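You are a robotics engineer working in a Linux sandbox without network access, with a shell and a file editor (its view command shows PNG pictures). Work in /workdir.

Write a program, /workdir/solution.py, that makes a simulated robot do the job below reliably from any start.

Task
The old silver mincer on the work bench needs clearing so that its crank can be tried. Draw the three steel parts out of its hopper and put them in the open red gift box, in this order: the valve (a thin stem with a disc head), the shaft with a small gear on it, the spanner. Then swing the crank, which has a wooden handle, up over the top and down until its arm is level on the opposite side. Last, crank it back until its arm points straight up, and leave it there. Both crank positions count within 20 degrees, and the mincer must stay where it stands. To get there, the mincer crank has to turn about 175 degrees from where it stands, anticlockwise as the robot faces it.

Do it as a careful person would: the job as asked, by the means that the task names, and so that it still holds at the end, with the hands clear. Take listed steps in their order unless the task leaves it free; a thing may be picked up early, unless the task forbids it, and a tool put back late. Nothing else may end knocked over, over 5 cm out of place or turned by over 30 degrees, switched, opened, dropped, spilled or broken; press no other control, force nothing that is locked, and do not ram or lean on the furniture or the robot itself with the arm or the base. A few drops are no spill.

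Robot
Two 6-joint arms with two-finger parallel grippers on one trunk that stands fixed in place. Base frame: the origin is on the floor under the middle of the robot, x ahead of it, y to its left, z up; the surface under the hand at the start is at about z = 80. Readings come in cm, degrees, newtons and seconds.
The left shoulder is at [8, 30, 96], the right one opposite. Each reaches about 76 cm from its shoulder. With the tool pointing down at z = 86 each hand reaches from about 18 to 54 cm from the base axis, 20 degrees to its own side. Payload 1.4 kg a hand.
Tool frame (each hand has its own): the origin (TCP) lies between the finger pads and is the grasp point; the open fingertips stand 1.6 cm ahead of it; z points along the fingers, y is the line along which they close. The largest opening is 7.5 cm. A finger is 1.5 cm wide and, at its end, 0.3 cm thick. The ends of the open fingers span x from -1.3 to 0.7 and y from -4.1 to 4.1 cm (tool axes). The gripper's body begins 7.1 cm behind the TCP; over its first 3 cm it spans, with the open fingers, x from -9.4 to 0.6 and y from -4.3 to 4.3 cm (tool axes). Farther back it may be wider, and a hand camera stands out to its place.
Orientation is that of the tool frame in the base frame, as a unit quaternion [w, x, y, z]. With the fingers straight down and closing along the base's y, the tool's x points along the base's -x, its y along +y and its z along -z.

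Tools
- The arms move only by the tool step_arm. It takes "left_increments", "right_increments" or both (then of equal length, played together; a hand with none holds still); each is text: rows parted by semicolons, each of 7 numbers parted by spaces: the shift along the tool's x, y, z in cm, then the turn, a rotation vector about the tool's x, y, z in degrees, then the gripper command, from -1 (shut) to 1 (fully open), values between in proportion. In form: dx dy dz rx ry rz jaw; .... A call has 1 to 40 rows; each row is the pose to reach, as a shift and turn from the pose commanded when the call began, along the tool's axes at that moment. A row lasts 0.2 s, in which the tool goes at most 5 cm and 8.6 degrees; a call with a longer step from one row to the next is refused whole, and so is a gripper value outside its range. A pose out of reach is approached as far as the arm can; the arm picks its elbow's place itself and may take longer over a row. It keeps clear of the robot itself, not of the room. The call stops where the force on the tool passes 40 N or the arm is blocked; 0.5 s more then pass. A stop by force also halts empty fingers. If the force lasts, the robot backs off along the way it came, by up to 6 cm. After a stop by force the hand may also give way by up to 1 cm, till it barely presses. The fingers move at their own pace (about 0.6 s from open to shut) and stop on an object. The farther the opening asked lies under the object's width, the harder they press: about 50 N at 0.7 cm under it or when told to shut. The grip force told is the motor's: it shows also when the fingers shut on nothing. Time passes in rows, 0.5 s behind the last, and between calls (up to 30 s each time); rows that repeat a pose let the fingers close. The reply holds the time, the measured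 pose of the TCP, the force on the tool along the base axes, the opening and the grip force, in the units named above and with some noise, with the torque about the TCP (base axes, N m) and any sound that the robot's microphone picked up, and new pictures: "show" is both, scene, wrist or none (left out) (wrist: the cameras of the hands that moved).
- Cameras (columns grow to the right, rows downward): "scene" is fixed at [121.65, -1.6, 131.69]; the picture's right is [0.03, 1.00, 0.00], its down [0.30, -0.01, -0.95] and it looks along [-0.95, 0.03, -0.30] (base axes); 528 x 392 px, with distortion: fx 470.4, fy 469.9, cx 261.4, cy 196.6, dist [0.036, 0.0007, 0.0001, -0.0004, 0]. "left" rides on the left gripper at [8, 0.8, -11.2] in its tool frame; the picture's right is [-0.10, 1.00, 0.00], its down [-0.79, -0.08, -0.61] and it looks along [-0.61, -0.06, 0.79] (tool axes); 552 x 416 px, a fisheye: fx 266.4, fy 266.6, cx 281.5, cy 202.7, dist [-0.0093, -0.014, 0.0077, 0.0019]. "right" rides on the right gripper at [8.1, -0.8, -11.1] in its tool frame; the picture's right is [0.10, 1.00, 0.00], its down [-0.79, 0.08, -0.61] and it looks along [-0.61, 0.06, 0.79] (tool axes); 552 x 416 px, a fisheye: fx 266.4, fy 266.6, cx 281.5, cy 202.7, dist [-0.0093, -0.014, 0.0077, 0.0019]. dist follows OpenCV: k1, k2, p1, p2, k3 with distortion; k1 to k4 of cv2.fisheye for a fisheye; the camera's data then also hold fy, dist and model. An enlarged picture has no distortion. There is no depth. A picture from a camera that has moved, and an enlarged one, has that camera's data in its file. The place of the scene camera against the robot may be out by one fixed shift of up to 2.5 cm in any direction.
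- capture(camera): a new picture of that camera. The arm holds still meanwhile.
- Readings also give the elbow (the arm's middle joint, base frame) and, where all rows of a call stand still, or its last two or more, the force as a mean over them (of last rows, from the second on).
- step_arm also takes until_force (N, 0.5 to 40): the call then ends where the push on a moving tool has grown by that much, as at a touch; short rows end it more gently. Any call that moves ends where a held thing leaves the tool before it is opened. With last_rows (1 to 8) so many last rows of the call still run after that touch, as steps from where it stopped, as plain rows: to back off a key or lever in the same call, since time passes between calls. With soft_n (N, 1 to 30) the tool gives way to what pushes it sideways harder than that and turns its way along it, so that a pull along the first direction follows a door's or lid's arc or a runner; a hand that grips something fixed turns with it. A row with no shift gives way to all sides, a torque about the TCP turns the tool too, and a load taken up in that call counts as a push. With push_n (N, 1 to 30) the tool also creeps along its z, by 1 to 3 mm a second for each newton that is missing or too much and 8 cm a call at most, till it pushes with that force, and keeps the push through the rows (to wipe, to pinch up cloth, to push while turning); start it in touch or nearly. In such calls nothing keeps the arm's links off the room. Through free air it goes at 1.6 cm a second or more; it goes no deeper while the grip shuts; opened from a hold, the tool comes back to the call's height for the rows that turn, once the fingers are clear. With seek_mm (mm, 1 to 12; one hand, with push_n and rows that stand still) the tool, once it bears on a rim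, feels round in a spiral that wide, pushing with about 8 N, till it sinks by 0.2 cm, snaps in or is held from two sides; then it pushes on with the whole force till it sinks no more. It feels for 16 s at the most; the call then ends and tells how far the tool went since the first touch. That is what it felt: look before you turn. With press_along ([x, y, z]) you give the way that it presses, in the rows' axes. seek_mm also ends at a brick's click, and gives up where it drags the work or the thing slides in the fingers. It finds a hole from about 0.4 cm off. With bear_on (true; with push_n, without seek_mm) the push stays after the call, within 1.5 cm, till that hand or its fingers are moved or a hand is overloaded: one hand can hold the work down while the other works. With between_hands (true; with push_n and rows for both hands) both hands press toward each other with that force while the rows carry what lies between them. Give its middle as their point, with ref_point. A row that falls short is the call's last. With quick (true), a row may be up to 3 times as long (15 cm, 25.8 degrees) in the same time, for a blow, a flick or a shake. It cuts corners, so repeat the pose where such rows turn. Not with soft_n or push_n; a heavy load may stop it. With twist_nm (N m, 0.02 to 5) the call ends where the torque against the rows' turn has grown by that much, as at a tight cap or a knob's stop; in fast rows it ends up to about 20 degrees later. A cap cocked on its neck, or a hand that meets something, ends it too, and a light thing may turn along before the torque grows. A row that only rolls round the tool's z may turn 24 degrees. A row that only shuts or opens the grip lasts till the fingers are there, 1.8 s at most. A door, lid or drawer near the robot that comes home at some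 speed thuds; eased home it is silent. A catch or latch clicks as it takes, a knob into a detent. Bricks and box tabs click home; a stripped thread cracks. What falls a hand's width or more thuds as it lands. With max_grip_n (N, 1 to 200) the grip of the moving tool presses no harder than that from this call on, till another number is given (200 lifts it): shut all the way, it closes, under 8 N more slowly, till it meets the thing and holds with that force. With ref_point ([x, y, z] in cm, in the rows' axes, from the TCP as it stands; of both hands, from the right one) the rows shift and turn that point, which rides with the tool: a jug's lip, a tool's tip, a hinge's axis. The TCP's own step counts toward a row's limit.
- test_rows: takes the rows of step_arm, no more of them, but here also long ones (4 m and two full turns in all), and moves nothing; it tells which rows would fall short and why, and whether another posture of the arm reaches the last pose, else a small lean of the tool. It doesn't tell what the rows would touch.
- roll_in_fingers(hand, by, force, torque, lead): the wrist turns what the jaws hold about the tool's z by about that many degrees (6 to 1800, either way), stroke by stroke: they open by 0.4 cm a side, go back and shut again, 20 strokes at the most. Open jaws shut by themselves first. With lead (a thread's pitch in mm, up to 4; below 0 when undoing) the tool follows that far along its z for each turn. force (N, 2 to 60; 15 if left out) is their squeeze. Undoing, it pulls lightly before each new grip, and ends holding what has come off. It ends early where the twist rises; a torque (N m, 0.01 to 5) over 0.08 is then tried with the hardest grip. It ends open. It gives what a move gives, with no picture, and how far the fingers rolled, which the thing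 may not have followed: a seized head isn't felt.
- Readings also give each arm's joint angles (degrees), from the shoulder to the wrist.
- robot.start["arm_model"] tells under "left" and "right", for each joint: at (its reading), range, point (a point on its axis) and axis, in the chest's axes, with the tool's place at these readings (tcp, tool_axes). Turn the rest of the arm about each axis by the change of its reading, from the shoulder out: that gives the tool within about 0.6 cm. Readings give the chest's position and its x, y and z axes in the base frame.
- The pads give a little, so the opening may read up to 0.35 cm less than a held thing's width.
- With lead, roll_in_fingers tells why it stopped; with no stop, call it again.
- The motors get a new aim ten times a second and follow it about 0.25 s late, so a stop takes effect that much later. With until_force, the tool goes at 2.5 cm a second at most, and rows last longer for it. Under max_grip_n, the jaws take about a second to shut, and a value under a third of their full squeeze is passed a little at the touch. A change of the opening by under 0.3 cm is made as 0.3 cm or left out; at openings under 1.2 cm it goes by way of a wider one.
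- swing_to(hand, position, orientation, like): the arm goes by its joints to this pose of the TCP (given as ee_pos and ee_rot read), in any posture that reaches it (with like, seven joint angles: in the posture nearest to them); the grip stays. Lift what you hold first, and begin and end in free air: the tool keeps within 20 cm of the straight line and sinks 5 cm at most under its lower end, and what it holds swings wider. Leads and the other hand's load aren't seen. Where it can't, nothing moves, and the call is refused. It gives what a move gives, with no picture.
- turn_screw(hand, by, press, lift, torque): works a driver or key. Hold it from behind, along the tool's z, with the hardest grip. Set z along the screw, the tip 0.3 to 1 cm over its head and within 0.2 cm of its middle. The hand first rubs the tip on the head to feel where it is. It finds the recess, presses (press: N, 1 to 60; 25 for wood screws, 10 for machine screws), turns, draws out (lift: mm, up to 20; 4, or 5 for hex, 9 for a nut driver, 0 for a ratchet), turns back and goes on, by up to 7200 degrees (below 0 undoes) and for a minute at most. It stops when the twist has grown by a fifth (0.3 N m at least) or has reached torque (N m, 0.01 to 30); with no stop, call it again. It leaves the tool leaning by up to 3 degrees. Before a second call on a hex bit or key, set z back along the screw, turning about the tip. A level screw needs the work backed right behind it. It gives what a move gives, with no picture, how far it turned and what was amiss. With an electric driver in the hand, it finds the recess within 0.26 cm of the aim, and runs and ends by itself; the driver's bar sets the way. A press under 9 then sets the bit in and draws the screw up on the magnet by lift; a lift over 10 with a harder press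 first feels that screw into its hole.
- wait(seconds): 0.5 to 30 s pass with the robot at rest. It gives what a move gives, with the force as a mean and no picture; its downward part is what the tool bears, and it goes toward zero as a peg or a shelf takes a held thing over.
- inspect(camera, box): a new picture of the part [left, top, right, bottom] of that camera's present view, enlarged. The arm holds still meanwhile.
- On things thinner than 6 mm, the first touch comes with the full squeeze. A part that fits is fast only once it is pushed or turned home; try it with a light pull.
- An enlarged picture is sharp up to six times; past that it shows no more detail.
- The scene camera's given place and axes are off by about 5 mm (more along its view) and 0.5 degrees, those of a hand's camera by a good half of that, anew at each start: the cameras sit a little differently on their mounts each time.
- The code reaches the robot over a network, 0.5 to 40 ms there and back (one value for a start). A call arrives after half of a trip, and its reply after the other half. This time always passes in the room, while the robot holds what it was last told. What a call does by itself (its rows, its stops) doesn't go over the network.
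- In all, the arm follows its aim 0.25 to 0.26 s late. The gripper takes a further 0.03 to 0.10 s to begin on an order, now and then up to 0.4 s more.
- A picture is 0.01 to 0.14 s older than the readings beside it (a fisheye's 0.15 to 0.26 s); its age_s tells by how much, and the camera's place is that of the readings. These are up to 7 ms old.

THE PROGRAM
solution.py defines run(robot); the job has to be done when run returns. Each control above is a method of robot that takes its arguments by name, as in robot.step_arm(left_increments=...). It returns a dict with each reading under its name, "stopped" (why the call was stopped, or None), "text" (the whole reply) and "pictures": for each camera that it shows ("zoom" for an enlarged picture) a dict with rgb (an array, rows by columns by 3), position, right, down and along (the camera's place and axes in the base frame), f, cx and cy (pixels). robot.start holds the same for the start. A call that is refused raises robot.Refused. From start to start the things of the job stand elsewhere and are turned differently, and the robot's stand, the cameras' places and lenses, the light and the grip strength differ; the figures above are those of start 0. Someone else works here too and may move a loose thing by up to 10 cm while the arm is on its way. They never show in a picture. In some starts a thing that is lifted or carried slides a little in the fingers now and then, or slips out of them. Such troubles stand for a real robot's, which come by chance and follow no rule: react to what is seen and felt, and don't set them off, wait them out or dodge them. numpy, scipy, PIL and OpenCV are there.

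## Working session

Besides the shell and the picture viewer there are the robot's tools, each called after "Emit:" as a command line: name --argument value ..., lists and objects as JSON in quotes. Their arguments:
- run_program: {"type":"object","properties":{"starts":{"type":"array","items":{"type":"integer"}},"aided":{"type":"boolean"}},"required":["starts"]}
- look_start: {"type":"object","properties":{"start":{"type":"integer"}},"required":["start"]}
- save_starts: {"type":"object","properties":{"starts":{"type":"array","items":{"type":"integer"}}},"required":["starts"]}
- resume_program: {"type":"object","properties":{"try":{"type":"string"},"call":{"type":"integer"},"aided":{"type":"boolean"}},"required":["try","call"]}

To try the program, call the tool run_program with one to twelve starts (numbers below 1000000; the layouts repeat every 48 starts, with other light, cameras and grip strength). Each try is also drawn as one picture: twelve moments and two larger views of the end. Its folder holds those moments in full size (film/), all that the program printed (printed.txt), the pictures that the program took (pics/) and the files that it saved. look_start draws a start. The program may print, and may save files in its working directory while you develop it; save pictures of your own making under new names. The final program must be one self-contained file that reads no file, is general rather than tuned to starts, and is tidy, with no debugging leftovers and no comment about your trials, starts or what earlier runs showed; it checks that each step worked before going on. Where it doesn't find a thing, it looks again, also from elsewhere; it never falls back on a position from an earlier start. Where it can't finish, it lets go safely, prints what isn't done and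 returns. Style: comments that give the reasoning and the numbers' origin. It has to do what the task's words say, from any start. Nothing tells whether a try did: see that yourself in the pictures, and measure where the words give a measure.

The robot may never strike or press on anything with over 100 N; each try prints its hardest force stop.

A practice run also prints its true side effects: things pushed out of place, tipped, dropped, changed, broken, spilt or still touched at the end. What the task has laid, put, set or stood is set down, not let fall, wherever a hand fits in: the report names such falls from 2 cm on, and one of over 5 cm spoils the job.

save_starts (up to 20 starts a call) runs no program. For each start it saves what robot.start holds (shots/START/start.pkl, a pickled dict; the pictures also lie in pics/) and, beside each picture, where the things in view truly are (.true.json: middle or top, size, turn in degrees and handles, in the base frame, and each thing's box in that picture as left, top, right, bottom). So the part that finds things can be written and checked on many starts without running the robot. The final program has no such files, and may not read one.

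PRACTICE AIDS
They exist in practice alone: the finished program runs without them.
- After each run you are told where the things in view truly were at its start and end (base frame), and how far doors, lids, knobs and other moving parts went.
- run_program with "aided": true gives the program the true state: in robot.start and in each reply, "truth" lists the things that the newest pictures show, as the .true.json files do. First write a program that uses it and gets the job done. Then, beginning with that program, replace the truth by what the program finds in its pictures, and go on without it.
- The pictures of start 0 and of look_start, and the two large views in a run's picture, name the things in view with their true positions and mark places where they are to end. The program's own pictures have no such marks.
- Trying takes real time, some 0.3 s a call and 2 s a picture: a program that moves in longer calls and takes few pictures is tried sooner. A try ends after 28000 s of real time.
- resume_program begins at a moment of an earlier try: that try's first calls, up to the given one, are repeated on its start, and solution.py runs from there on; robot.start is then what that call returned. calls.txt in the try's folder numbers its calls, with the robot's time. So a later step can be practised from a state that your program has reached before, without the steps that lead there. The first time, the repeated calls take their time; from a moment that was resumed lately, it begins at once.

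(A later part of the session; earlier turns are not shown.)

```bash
                raise Trouble("the %s isn't seen from close by" % part.name)
        arm.move(self.part_pose() @ hold, step=0.6, within=0.2)
        if not arm.shut_on(part.lying_width):
            raise Trouble("the %s hand has missed the %s" % (arm.side, part.name))
        self.drawn, self.near_end = False, None
        self.carry(arm, hold)
        arm.withdraw()

    def set_down(self, arm):
        """Lays the part in a hand on the free bench before the mincer."""
        arm.withdraw()
        place = bench_place(arm, self.part, inv(arm.pose) @ self.part_pose(), self.mincer(), self.right,
                            self.obstacles())
        if place is None:
            raise Trouble("there is no room on the bench for the " + self.part.name)
        arm.follow(arm.way_back(place)[:0:-1])
        arm.move(place, step=0.6, within=0.4)
        self.track_loose(self.part, self.part_pose())
        arm.grip(arm.width + 1.2)
        arm.withdraw()

    # The crank

    def swing(self, arm, hold, to):
        """Takes the hand along the crank's circle, 3 degrees a row. The crank is about where the hand gets to."""
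        def hand_angle():
            _, y, z = apply(inv(self.mincer()), arm.pose[:3, 3])
            return 90 + np.degrees(np.arctan2(y, z))

        start = hand_angle()
        arm.follow([self.mincer() @ hold(angle) for angle in np.linspace(start, to, 2 + int(abs(to - start) / 3))[1:]])
        self.belief.reset("crank", hand_angle(), 3)

    def come_to_handle(self, arm, hold, backs):
        for back in backs:
            arm.move(backed(self.mincer() @ hold(self.angle()), back), within=0.4)
            if not self.see_crank(arm, arm.look()):
                raise Trouble("the crank isn't where it was")
        arm.move(self.mincer() @ hold(self.angle()), step=1, within=0.25)
        if not arm.shut_on(HANDLE_WIDTH, LIGHT):
            raise Trouble("the %s hand has missed the handle" % arm.side)

    def lift_crank(self):
        """The right hand lifts the handle to the angle that both arms reach best. Friction holds it there."""
        left, right = self.left, self.right
        change = max(range(35, 56, 5), key=lambda angle: min(right.slack(backed(self.mincer() @ pinch(angle), 5)),
                                                             left.slack(self.mincer() @ cage(angle - 5))))
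        right.grip(5.5)
        right.move(backed(self.mincer() @ pinch(self.angle()), 12))
        self.come_to_handle(right, pinch, (10, 4))
        self.swing(right, pinch, change)
        right.grip(6)
        right.move(backed(right.pose, 5), step=1.5)
        right.move(shifted(right.pose, [-7, -5, 2]))
        right.move(right.rest)
        self.find_crank(left)

    def cage_handle(self):
        """The left fingers feel for the handle and then stand 0.9 cm off it on both sides. So they turn the crank
        but can't pull the loose mincer along where the hand strays from the circle."""
        arm = self.left
        if not self.check_mincer():
            raise Trouble("the mincer isn't where it was")
        self.find_crank(arm)
        if self.angle() < 25 or arm.slack(self.mincer() @ cage(self.angle())) < 0:
            self.lift_crank()
        self.come_to_handle(arm, cage, (9, 4))
        arm.grip(4.2)
        self.caged = True

    def push_crank(self, goal):
        """Turns the crank to an angle, with a look at least every 45 degrees."""
        if not self.caged:
            self.cage_handle()
        for _ in range(8):
            left_to_go = goal - self.angle()
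            if abs(left_to_go) < 4:
                return
            # The finger that pushes stands 3 degrees behind the hand's middle.
            self.swing(self.left, cage, self.angle() + np.clip(left_to_go, -45, 45) + 3 * np.sign(left_to_go))
            if not self.see_crank(self.left, self.left.look()):
                raise Trouble("the handle has left the fingers")
        raise Trouble("the crank doesn't come to %d degrees" % goal)

    def crank_back(self):
        """Turns the crank upright, and checks from a distance that it stays so."""
        arm = self.left
        self.push_crank(90)
        self.caged = False
        arm.grip(7.5)
        arm.move(backed(arm.pose, 9), step=1.5)
        if not self.check_mincer():
            raise Trouble("the mincer isn't where it was")
        self.find_crank(arm)
        if abs(self.angle() - 90) > 10:  # half of what the task allows
            raise Trouble("the crank hasn't stayed upright")
        arm.move(arm.rest)


def run(robot):
    job = Job(robot)
    steps = [("the %s into the gift box" % part.name, partial(job.clear, part)) for part in PARTS]
    steps += [("the crank over to level", partial(job.push_crank, 180)), ("the crank back to upright", job.crank_back)]
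    for done, (_, step) in enumerate(steps):
        if not job.persist(step):
            job.give_up()
            print("Not done:", "; ".join(name for name, _ in steps[done:]))
            return
    print("Done: the three parts are in the gift box, and the crank has been over and stands upright.")
E
cat > src/z_debug.py <<'E'


# ======== development hooks (never part of the final file)
import pickle, time, os, traceback
np.set_printoptions(suppress=True, precision=2, linewidth=170)
_LOG = None; _N = [0]; _KEEP = []
def log(*a):
    global _LOG
    if _LOG is None: _LOG = open('log.txt', 'w')
    print(*a, file=_LOG, flush=True)
def overlay(view, items, flip=True):
    im = view.rgb[..., ::-1].copy()
    for shape, T, col, screens in items:
        m = Match(view, shape, T, np.zeros(3), screens, np.zeros(6)); m.sample(3)
        for u in m.trace()[1]:
            if 0 <= u[0] < im.shape[1] - 1 and 0 <= u[1] < im.shape[0] - 1: im[int(u[1] + .5), int(u[0] + .5)] = col
    return im[::-1, ::-1].copy() if flip else im
_fit = fit
def fit(view, shape, guess, centre, doubt, screens=(), **kw):
    t = time.time(); m = _fit(view, shape, guess, centre, doubt, screens, **kw)
    names = [f.name for f in traceback.extract_stack()[:-1]]
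    if names[-1] == 'score' or '<genexpr>' in names[-2:]: return m
    who = [n for n in names if n not in ('sight', '<listcomp>', '<genexpr>', 'fit_at', '<lambda>')][-1]
    _N[0] += 1
    log('  fit %d %s q %.2f n %d score %.0f d %s %s chi %.1f (%.1fs)' % (_N[0], who, m.quality, m.count, m.score, m.d[:3], np.degrees(m.d[3:]), m.d @ inv(doubt) @ m.d, time.time() - t))
    if SAVE:
        im = overlay(view, [(shape, m.pose, (0, 255, 0), screens)])
        cv2.putText(im, '%d %s %.2f' % (_N[0], who, m.quality), (3, 14), 0, .5, (255, 255, 0), 1); cv2.imwrite('f%03d.jpg' % _N[0], im, [1, 93])
    return m
SAVE = __name__ != 'offline'
_send, _move, _look = Arm.send, Arm.move, Arm.look
def send(self, aims, **kw):
    try: ok = _send(self, aims, **kw)
    except Trouble as t: log('STOP', t, self.pose[:3, 3]); raise
    r = self.reply; s = self.side
    snd = [l for l in r['text'].split('\n') if 'sound' in l.lower() or 'heard' in l.lower()]
    log('    %6.1f %s n%d p %s w %.2f/%.1f g %.0f F %s lead %s %s %s' % (r['clock'], s[0], len(aims), self.pose[:3, 3], self.width, self.opening, r[s + '_grasp_force'], np.array(r[s + '_wrist_force']), self.aim - self.joints, r['stopped'] or '', snd or ''))
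    if not ok: log('REACH', [f.name for f in traceback.extract_stack()[-5:-1]], self.joints, [l[-70:] for l in r['text'].split('\n') if 'out of reach' in l])
    if snd: log('HEARD', snd)
    return ok
def move(self, goal, *a, **kw):
    _move(self, goal, *a, **kw); e = nudge_between(goal, self.pose, goal[:3, 3])
    log('  move', self.side, traceback.extract_stack()[-2].name, goal[:3, 3], 'err', e[:3], '%.1f' % np.degrees(norm(e[3:])), 'slack %.1f' % self.slack(goal))
def look(self, *a, **kw):
    v = _look(self, *a, **kw)
    if KEEP:
        _N[0] += 1
        who = [f.name for f in traceback.extract_stack()[:-1] if f.name != 'close_up'][-1]
        pickle.dump(dict(view={k: x for k, x in v.__dict__.items() if k != 'maps'}, hand=self.pose, joints=self.joints, width=self.width, side=self.side, who=who, state=self.belief.state.copy()), open('v%03d.pkl' % _N[0], 'wb'))
    return v
KEEP = True
Arm.send, Arm.move, Arm.look = send, move, look
def _trace(name, after):
    f = getattr(Job, name)
    def g(self, *a, **kw):
        log('> ' + name, *[getattr(x, 'name', getattr(x, 'side', x if np.ndim(x) < 2 and not callable(x) else '')) for x in a])
        try: r = f(self, *a, **kw)
        except Exception as t: log('TROUBLE in', name, repr(t)); raise
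        if after: log('NOTE', name, after(self, r, *a))
        return r
    setattr(Job, name, g)
_held = lambda j, arm: nudge_between(np.eye(4), inv(j.nominal) @ inv(arm.pose) @ j.part_pose(), np.zeros(3)) * [1, 1, 1, 57, 57, 57]
_where = lambda j: '%s at %s axis %s' % (j.part.name, j.part_pose()[:3, 3], j.part_pose()[:3, 2])
for _n, _a in dict(survey=lambda j, r: (j.belief['mincer'], j.angle(), j.belief['box']), draw=None, hand_over=None, lay=None, pick_up=None, set_down=lambda j, r, a: _where(j), show_part=None,
        find_part=lambda j, r, p: (_where(j), 'laid' if p in j.laid else 'seated' if p in j.seats else 'bench'), search_hopper=None, search_box_for=None, search_bench=None,
        search_floor=lambda j, r, p: (r, j.laid.get(p, np.eye(4))[:3, 3]), measure_in_right=lambda j, r: _held(j, j.right), laying=lambda j, r, *a: round(r[1], 2),
        see_near_end=lambda j, r: None if j.near_end is None else round(norm(r - j.near_end), 3), descend=lambda j, r, way, to: round(j.height() - to, 1),
        find_crank=lambda j, r, a: round(j.angle(), 1), swing=lambda j, r, a, h, to: (round(to), round(j.angle(), 1)), push_crank=lambda j, r, g: round(j.angle(), 1), lift_crank=None, give_up=None).items(): _trace(_n, _a)
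def truth(r, name):
    for x in r.get('truth', []):
        if x['name'] == name and (name != 'gift box' or x['size'][2] > 5): return x
E
cat > dev/sm.py <<'E'
import sys,glob,re,collections
V='-v' in sys.argv; Q='-q' in sys.argv
for pat in [a for a in sys.argv[1:] if a[0]!='-']:
  for run in sorted(glob.glob('/workdir/runs/%s*'%pat)):
    print('==',run.split('/')[-1]); q=collections.defaultdict(list); t=0; notes=collections.defaultdict(list)
    for l in open(run+'/log.txt'):
        m=re.match(r'  fit (\d+) (\w+) q ([\d.]+) n (\d+).*chi ([\d.]+)',l)
        if m:
            q[m[2]].append('%s%s'%(m[3][2:],'(#%s chi%.0f)'%(m[1],float(m[5])) if float(m[3])<.33 or float(m[5])>20 else ''))
            continue
        m=re.match(r'\s+([\d.]+) [lr] n',l)
        if m: t=m[1]; continue
        m=re.match(r'  move (\w+) (\w+) \[(.*?)\] err \[(.*?)\]',l)
        if m:
            if sum(float(x)**2 for x in m[4].split())>(1.6**2): print('  ',t,l.strip()[:120])
            continue
        m=re.match(r'NOTE (laying|see_near_end|descend|find_crank|swing|push_crank|search_floor) (.*)',l)
        if m:
            if m[2]!='None': notes[m[1]].append(re.sub(r'np.float64|, array.*|[()]','',m[2]).replace(', ','>'))
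            continue
        if re.match(r'(STOP|TROUBLE|REACH|HEARD|FAULT|NOTE find_part|NOTE set_down|.*Error'+('|NOTE|> )' if V else ')'),l): print('  ',t,l.strip()[:170])
    print('   ',' | '.join('%s %s'%(k,' '.join(v)) for k,v in notes.items()))
    for k,v in q.items():
        v=v if Q else [x for x in v if '#' in x]
        if v: print('   ',k,' '.join(v))
E
bash dev/mk.sh; python -c "
import runpy; g=runpy.run_path('solution.py'); print('ok')"; awk 'length>120{print FILENAME": "FNR}' src/[a-g]*.py; cd dev; python - <<'E'
from lib import *
class A:
    offsets=np.zeros(6); slack=Arm.slack
    def __init__(s,y): s.base=np.array([6,y,96.])
L,R=A(30),A(-30)
for px in(55.2,65.2):
  for py in(0.1,10.1):
    M=pose([px,py,90.7]); print(px,py,'pinch',np.array([R.slack(M@pinch(a)) for a in(-30,-15,6,25,35,45,55)]),'back',np.array([R.slack(backed(M@pinch(a),5)) for a in(35,45,55)]),R.slack(backed(M@pinch(6),12)).round(1),'cage',np.array([L.slack(M@cage(a)) for a in(20,25,30,35,45,60)]),'posts',L.slack(M@LEFT_POST).round(1),R.slack(M@RIGHT_POST).round(1))
print(L.slack(pose([36,30,108],pointing(-10,45))))
E
```

```text
[10. 20. 80. 30. 30. 20.]
ok
src/g_job.py: 137
55.2 0.1 pinch [8.51 8.83 7.09 7.96 6.93 5.78 4.78] back [6.47 5.21 4.17] 6.3 cage [3.27 3.31 3.36 3.42 3.58 3.91] posts 7.6 7.0
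55.2 10.1 pinch [9.44 8.59 8.35 7.   5.79 4.71 3.83] back [5.35 4.22 3.34] 7.4 cage [3.98 4.04 4.11 4.2  4.42 4.89] posts 7.0 7.2
65.2 0.1 pinch [6.59 5.93 9.89 8.78 7.6  6.55 5.62] back [7.27 6.13 5.15] 8.7 cage [-0.31  0.16  0.69  1.27  2.62  5.01] posts 7.7 7.1
65.2 10.1 pinch [3.73 3.46 8.34 5.66 4.18 2.84 0.81] back [5.59 4.15 1.91] 8.4 cage [5.09 5.16 5.24 5.33 5.56 6.03] posts 7.3 6.9
4.78330842263824
```

```bash
cd /workdir && ls && wc -l src/*.py && cat dev/mk.sh && cat src/a_geometry.py src/b_vision.py
```

```text
dev
pics
runs
shots
solution.py
src
src_016
start0
  159 src/a_geometry.py
  196 src/b_vision.py
  108 src/c_things.py
  281 src/d_arms.py
  200 src/e_plan.py
  317 src/f_scene.py
  394 src/g_job.py
   71 src/z_debug.py
 1726 total
#!/bin/bash
cd /workdir; cat src/[a-y]_*.py src/z_debug.py "$@" > solution.py
from functools import partial
from itertools import product

import cv2
import numpy as np
from numpy.linalg import inv, norm
from scipy.spatial import ConvexHull
from scipy.spatial.transform import Rotation

# ------------------------------------------------------------------ geometry
# Lengths are in cm and angles in degrees; a pose is a 4 x 4 matrix.

X, Y, Z = np.eye(3)


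def unit(v):
    return v / (norm(v, axis=-1, keepdims=True) + 1e-12)


def rot(axis, degrees):
    return Rotation.from_rotvec(unit(axis) * np.radians(degrees)).as_matrix()


def turn_of(R):
    """The rotation vector of R, in degrees."""
    return np.degrees(Rotation.from_matrix(R).as_rotvec())


def pose(position=(0, 0, 0), R=np.eye(3)):
    T = np.eye(4)
    T[:3, :3], T[:3, 3] = R, position
    return T


def apply(T, points):
    return np.asarray(points, float) @ T[:3, :3].T + T[:3, 3]


def shifted(T, by):
    return pose(by) @ T


def backed(T, distance):
    """The tool pose T, drawn back along its fingers."""
    return T @ pose([0, 0, -distance])


def nudged(T, d, centre):
    """T turned by the rotation vector d[3:] (radians) about centre and shifted by d[:3]."""
    R = Rotation.from_rotvec(d[3:]).as_matrix()
    return pose(centre + d[:3] - R @ centre, R) @ T


def nudge_between(A, B, centre):
    """The nudge about centre that takes A to B."""
    E = B @ inv(A)
    return np.r_[apply(E, centre) - centre, np.radians(turn_of(E[:3, :3]))]


def spread(shift, turn, centre, pivot=None, axes=np.eye(3)):
    """Covariance of a nudge about centre, from standard deviations along and about axes through pivot."""
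    lever = np.zeros(3) if pivot is None else centre - pivot
    A = np.block([[axes, np.cross(axes.T, lever).T], [np.zeros((3, 3)), axes]])
    return A @ np.diag(np.r_[shift * np.ones(3), np.radians(turn) * np.ones(3)] ** 2) @ A.T


def line(A, B, step, turn=6.0):
    """Poses on the straight way from A to B, without A."""
    by = turn_of(A[:3, :3].T @ B[:3, :3])
    shift = B[:3, 3] - A[:3, 3]
    n = int(max(1, np.ceil(norm(shift) / step), np.ceil(norm(by) / turn)))
    return [pose(A[:3, 3] + shift * k / n, A[:3, :3] @ rot(by, norm(by) * k / n)) for k in range(1, n + 1)]


def pointing(heading, tilt, roll=0):
    """Tool axes with the fingers tilted up from straight down (90 is level) toward a heading."""
    return rot(Z, heading) @ rot(Y, -tilt) @ np.diag([-1.0, 1.0, -1.0]) @ rot(Z, roll)


def bearing(start, end):
    """The heading from one point to another."""
    return np.degrees(np.arctan2(end[1] - start[1], end[0] - start[0]))


def lathe(profile, sides=12):
    """Corners of a body of revolution about z, from (z, radius) pairs."""
    angles = np.arange(sides) * 2 * np.pi / sides
    grow = 2 / (1 + np.cos(np.pi / sides))  # so that the polygon is as wide as the circle on average
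    return np.array([[grow * r * np.cos(a), grow * r * np.sin(a), z] for z, r in profile for a in angles])


def plate(outline, thickness):
    """Corners of a plate in the yz plane, from (z, y) pairs."""
    return np.array([[x, y, z] for z, y in outline for x in (-thickness / 2, thickness / 2)])


def block(low, high):
    return np.array([[x, y, z] for x in (low[0], high[0]) for y in (low[1], high[1]) for z in (low[2], high[2])])


def placed(T, pieces):
    return [apply(T, piece) for piece in pieces]


class Shape:
    """A union of convex pieces, each given by its corners."""

    def __init__(self, pieces):
        self.pieces = pieces
        self.corners = np.vstack(pieces)
        self.faces, edges = [], []
        for corners in pieces:
            hull = ConvexHull(corners)
            planes = hull.equations
            self.faces.append(planes[np.unique(planes.round(4), axis=0, return_index=True)[1]])
            for i, (triangle, neighbours) in enumerate(zip(hull.simplices, hull.neighbors)):
                for k, j in enumerate(neighbours):
                    if j > i and planes[i, :3] @ planes[j, :3] < 0.99999:
                        a, b = np.delete(triangle, k)
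                        edges.append([corners[a], corners[b], planes[i, :3], planes[j, :3]])
        self.edges = np.array(edges)  # two ends and the normals of the two faces

    def first_hit(self, eye, rays):
        """How far each ray from eye goes until it meets the shape."""
        nearest = np.full(len(rays), np.inf)
        for planes in self.faces:
            slope = rays @ planes[:, :3].T
            t = -(planes[:, :3] @ eye + planes[:, 3]) / np.where(np.abs(slope) < 1e-9, 1e-9, slope)
            enter, leave = np.where(slope < 0, t, 0).max(1), np.where(slope >= 0, t, np.inf).min(1)
            nearest = np.where(enter < leave, np.minimum(nearest, enter), nearest)
        return nearest

    def distance(self, points):
        """A lower bound of each point's distance from the shape, negative inside."""
        return np.min([(points @ planes[:, :3].T + planes[:, 3]).max(-1) for planes in self.faces], axis=0)

    def wire(self, step):
        """Points along all edges, about step apart."""
        points = np.vstack([np.linspace(a, b, 2 + int(norm(b - a) / step)) for a, b, _, _ in self.edges])
        return points[np.unique((2 * points / step).round(), axis=0, return_index=True)[1]]

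    def outline(self, eye, step):
        """Points on the pieces' outlines as seen from eye, step radians apart, and their directions."""
        a, b, n1, n2 = self.edges.transpose(1, 0, 2)
        rim = ((eye - a) * n1).sum(1) * ((eye - a) * n2).sum(1) < 0
        a, b, outward = a[rim], b[rim], (n1 + n2)[rim]
        lengths = norm(unit(b - eye) - unit(a - eye), axis=1)
        ends = np.cumsum(lengths)
        at = np.arange(step / 2, ends[-1], step)
        i = np.searchsorted(ends, at)
        points = b[i] + (a - b)[i] * ((ends[i] - at) / lengths[i])[:, None]
        along = unit((b - a)[i])
        aside = unit(np.cross(along, points - eye))
        aside *= np.sign((aside * outward[i]).sum(1))[:, None]
        # An outline shows only where the eye sees past it, which also drops the seams between pieces.
        free = self.first_hit(eye, unit(points + 0.05 * aside - eye)) > norm(points - eye, axis=1) + 0.4
        return points[free], along[free]


# -------------------------------------------------------------------- vision
# Bare steel takes the colour of whatever it mirrors, so things are found by their outlines: a shape's
# outline is laid over the picture's edges and moved until the two agree.

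BINS = 12  # edge directions, 15 degrees apart


class View:
    """A picture with its camera; correction moves the camera from where it is read to where it is."""

    def __init__(self, picture, correction=np.eye(4)):
        axes = np.array([picture["right"], picture["down"], picture["along"]], float).T
        self.pose = correction @ pose(picture["position"], Rotation.from_matrix(axes).as_matrix())
        self.rgb = picture["rgb"]
        self.focal = np.array([picture["f"], picture.get("fy", picture["f"])])
        self.centre = np.array([picture["cx"], picture["cy"]])
        self.fisheye = picture.get("model") == "fisheye"
        terms = picture.get("dist", [0, 0])[:4 if self.fisheye else 2]
        self.distortion = np.r_[terms[::-1], 1]  # a polynomial in the squared radius
        self.maps = {}

    @property
    def eye(self):
        return self.pose[:3, 3]

    def project(self, points):
        local = (points - self.eye) @ self.pose[:3, :3]
        off, depth = norm(local[..., :2], axis=-1, keepdims=True) + 1e-9, local[..., 2:]
        r = np.arctan2(off, depth) if self.fisheye else off / np.maximum(depth, 0.01)
        r = r * np.polyval(self.distortion, np.minimum(r * r, 2))
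        return self.centre + self.focal * local[..., :2] / off * r

    def rays(self, pixels):
        flat = (np.asarray(pixels, float) - self.centre) / self.focal
        r = off = norm(flat, axis=-1, keepdims=True) + 1e-9
        for _ in range(6):
            r = off / np.polyval(self.distortion, r * r)
        angle = r if self.fisheye else np.arctan(r)
        return np.concatenate([flat / off * np.sin(angle), np.cos(angle)], -1) @ self.pose[:3, :3].T

    def on_level(self, pixels, height):
        """Where the pixels' rays meet a level plane; rays that don't go down end far away."""
        rays = self.rays(pixels)
        return self.eye + rays * (height - self.eye[2]) / np.minimum(rays[..., 2:], -1e-3)

    def shows(self, pixels):
        return ((pixels > 2) & (pixels < np.array(self.rgb.shape[1::-1]) - 3)).all(-1)

    def read(self, image, pixels, *layer):
        """The image's values at the pixels, zero outside."""
        column, row = np.moveaxis(np.rint(pixels).astype(int), -1, 0)
        height, width = self.rgb.shape[:2]
        return image[(*layer, row.clip(0, height - 1), column.clip(0, width - 1))] * self.shows(pixels)

    def thin_edges(self):
        """Edge strength from 0 to 1 for each direction, whatever the light and the grain."""
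        image = blurred(np.log(self.rgb.astype(np.float32) + 25), 0.9)
        grey = image.mean(2, keepdims=True)
        image = grey + 2 * (image - grey)  # colour steps count double, as shadows make none
        gx, gy = cv2.Sobel(image, -1, 1, 0) / 8, cv2.Sobel(image, -1, 0, 1) / 8
        xx, yy, xy = (blurred(term.mean(2), 0.6) for term in (gx * gx, gy * gy, gx * gy))
        slope, angle = np.sqrt(np.hypot(xx - yy, 2 * xy)), np.arctan2(2 * xy, xx - yy) / 2
        rows, columns = np.indices(slope.shape, dtype=np.float32)
        before, after = (cv2.remap(slope, columns + k * np.cos(angle), rows + k * np.sin(angle), cv2.INTER_LINEAR)
                         for k in (-1, 1))
        grain = max(0.008, 2 * np.median(slope))
        strength = slope ** 2 / (slope ** 2 + grain ** 2 + 0.5 * blurred(slope ** 2, 4))
        strength *= (slope >= before) & (slope > after)
        return np.float32([strength * np.maximum(np.cos(2 * (angle - k * np.pi / BINS)), 0) ** 4
                           for k in range(BINS)])

    def edges(self, blur=0.7):
        """The edges, widened by blur pixels. Wide ones lose their local mean, so that clutter earns nothing."""
        if not self.maps:
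            self.maps[0] = self.thin_edges()
        if blur not in self.maps:
            layers = [np.minimum(blurred(layer, blur) * blur * np.sqrt(2 * np.pi), 1) for layer in self.maps[0]]
            if blur > 1:
                layers = [layer - 0.7 * blurred(layer, 4 * blur) for layer in layers]
            self.maps[blur] = np.float32(layers)
        return self.maps[blur]

    def clear_of(self, points, screens):
        """Which points no screen, a (shape, pose) pair, hides."""
        clear = np.ones(len(points), bool)
        for shape, T in screens:
            eye, local = apply(inv(T), self.eye), apply(inv(T), points)
            clear &= shape.first_hit(eye, unit(local - eye)) > norm(local - eye, axis=1)
        return clear

    def open_pixels(self, level, screens):
        """A mask of the pixels whose rays pass the screens down to a level."""
        rows, columns = np.indices(self.rgb.shape[:2])[:, 2::4, 2::4]
        clear = self.clear_of(self.on_level(np.stack([columns, rows], -1).reshape(-1, 2), level), screens)
        return cv2.resize(np.uint8(clear.reshape(rows.shape)), self.rgb.shape[1::-1], interpolation=cv2.INTER_NEAREST)


def blurred(image, sigma):
    return cv2.GaussianBlur(image, (0, 0), sigma)


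class Match:
    """A shape's outline in a view, at the pose guess nudged by d about centre."""

    def __init__(self, view, shape, guess, centre, screens, d):
        self.view, self.shape, self.guess, self.centre, self.screens, self.d = view, shape, guess, centre, screens, d
        self.points = self.along = self.covariance = self.quality = self.score = self.count = None

    @property
    def pose(self):
        return nudged(self.guess, self.d, self.centre)

    def sample(self, spacing):
        T = self.pose
        points, along = self.shape.outline(apply(inv(T), self.view.eye), spacing / self.view.focal[0])
        clear = self.view.clear_of(apply(T, points), self.screens)
        self.points, self.along = points[clear], along[clear]

    def trace(self):
        """The outline's points in the room and in the picture, their normals and those normals' bins."""
        T = self.pose
        points = apply(T, self.points)
        pixels = self.view.project(points)
        normals = unit(self.view.project(apply(T, self.points + 0.01 * self.along)) - pixels)[:, ::-1] * [1, -1]
        bins = np.rint(np.arctan2(normals[:, 1], normals[:, 0]) / np.pi * BINS).astype(int) % BINS
        return points, pixels, normals, bins

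    def across(self, steps):
        """The edge strength on short lines across the outline."""
        _, pixels, normals, bins = self.trace()
        return self.view.read(self.view.edges(), pixels[:, None] + steps[:, None] * normals[:, None], bins[:, None])

    def refine(self, prior, reaches):
        """Gauss-Newton steps that draw each point to the edges within some pixels' reach of it."""
        self.sample(4)
        for reach in reaches:
            points, pixels, normals, _ = self.trace()
            slide = np.stack([((self.view.project(points + 0.01 * axis) - pixels) * normals).sum(1) / 0.01
                              for axis in np.eye(3)], 1)
            J = np.hstack([slide, np.cross(points - self.centre - self.d[:3], slide)])
            step = 0.5 if reach < 2 else 1
            steps = np.arange(-np.ceil(3 * reach), np.ceil(3 * reach) + 0.1, step)
            pull = self.across(steps) ** 2 * np.exp(-steps ** 2 / (2 * reach ** 2)) * step
            total = pull.sum(1)
            weighted = J.T * total / (total + 0.15) / (4 + reach ** 2)  # a clear edge is good to 2 px
            self.covariance = inv(weighted @ J + prior)
            # The window shortens every offset by about a quarter, which the 1.3 makes up for.
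            self.d = self.d + self.covariance @ (1.3 * weighted @ (pull @ steps / (total + 1e-9)) - prior @ self.d)
        found = self.across(np.array([-1.0, 0, 1])).max(1).sum()
        self.count = self.view.shows(self.trace()[1]).sum()
        self.quality = found / max(self.count, 1)
        self.score = found - 0.15 * self.count - self.d @ prior @ self.d / 2  # clutter alone gives 0.15 a point


def fit(view, shape, guess, centre, doubt, screens=(), draws=4000, finalists=8):
    """The best Match near guess; doubt is the covariance of the nudge about centre."""
    prior, blur = inv(doubt), 4 if view.focal[0] < 500 else 7
    rough = Match(view, shape, guess, centre, screens, np.zeros(6))
    rough.sample(7)
    points, _, _, bins = rough.trace()
    nudges = np.random.default_rng(0).multivariate_normal(np.zeros(6), 1.4 * doubt, draws)
    scores = np.concatenate([
        view.read(view.edges(blur), view.project(points + d[..., :3] + np.cross(d[..., 3:], points - centre)),
                  bins).sum(1) for d in np.array_split(nudges[:, None], 1 + draws // 500)])
    scores -= ((nudges @ prior) * nudges).sum(1) / 2
    spots, chosen = view.project(centre + nudges[:, :3]), []
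    for i in np.argsort(-scores)[:400]:  # no more than four finalists to a spot, so that rivals get their turn
        if len(chosen) < finalists and sum(norm(spots[i] - spots[j]) < 2 * blur for j in chosen) < 4:
            chosen.append(i)
    matches = [Match(view, shape, guess, centre, screens, nudges[i]) for i in chosen]
    for match in matches:
        match.refine(prior, [blur] * 3 + [0.7 * blur] * 3)
        match.refine(prior, [2.5, 2.5, 2, 2, 1.5, 1.5, 1.2, 1.2])
    return max(matches, key=lambda match: match.score)


def likeliest(view, shape, poses, screens, count=10):
    """Of very many poses of a slender shape, each seen about along its x, those that agree best with the edges.
    Their ends lie 1.5 cm apart at least."""
    points, along = shape.outline(-100 * X, 0.005)
    edges = view.edges(3) * view.open_pixels(poses[:, 2, 3].mean(), screens)
    scores = []
    for T in np.array_split(poses, 1 + len(poses) // 1000):
        turned = T[:, :3, :3].transpose(0, 2, 1)
        at = points @ turned + T[:, None, :3, 3]
        pixels = view.project(at)
        way = view.project(at + 0.01 * along @ turned) - pixels
        bins = np.rint(np.arctan2(way[..., 1], way[..., 0]) / np.pi * BINS + BINS / 2).astype(int) % BINS
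        scores.extend(view.read(edges, pixels, bins).sum(1))
    ends, chosen = np.array([[0, 0, 5, 1], [0, 0, -5, 1]]).T, []
    for T in poses[np.argsort(scores)[::-1][:1000]]:
        if len(chosen) < count and all(norm((T - other) @ ends, axis=0).max() > 1.5 for other in chosen):
            chosen.append(T)
    return chosen
```

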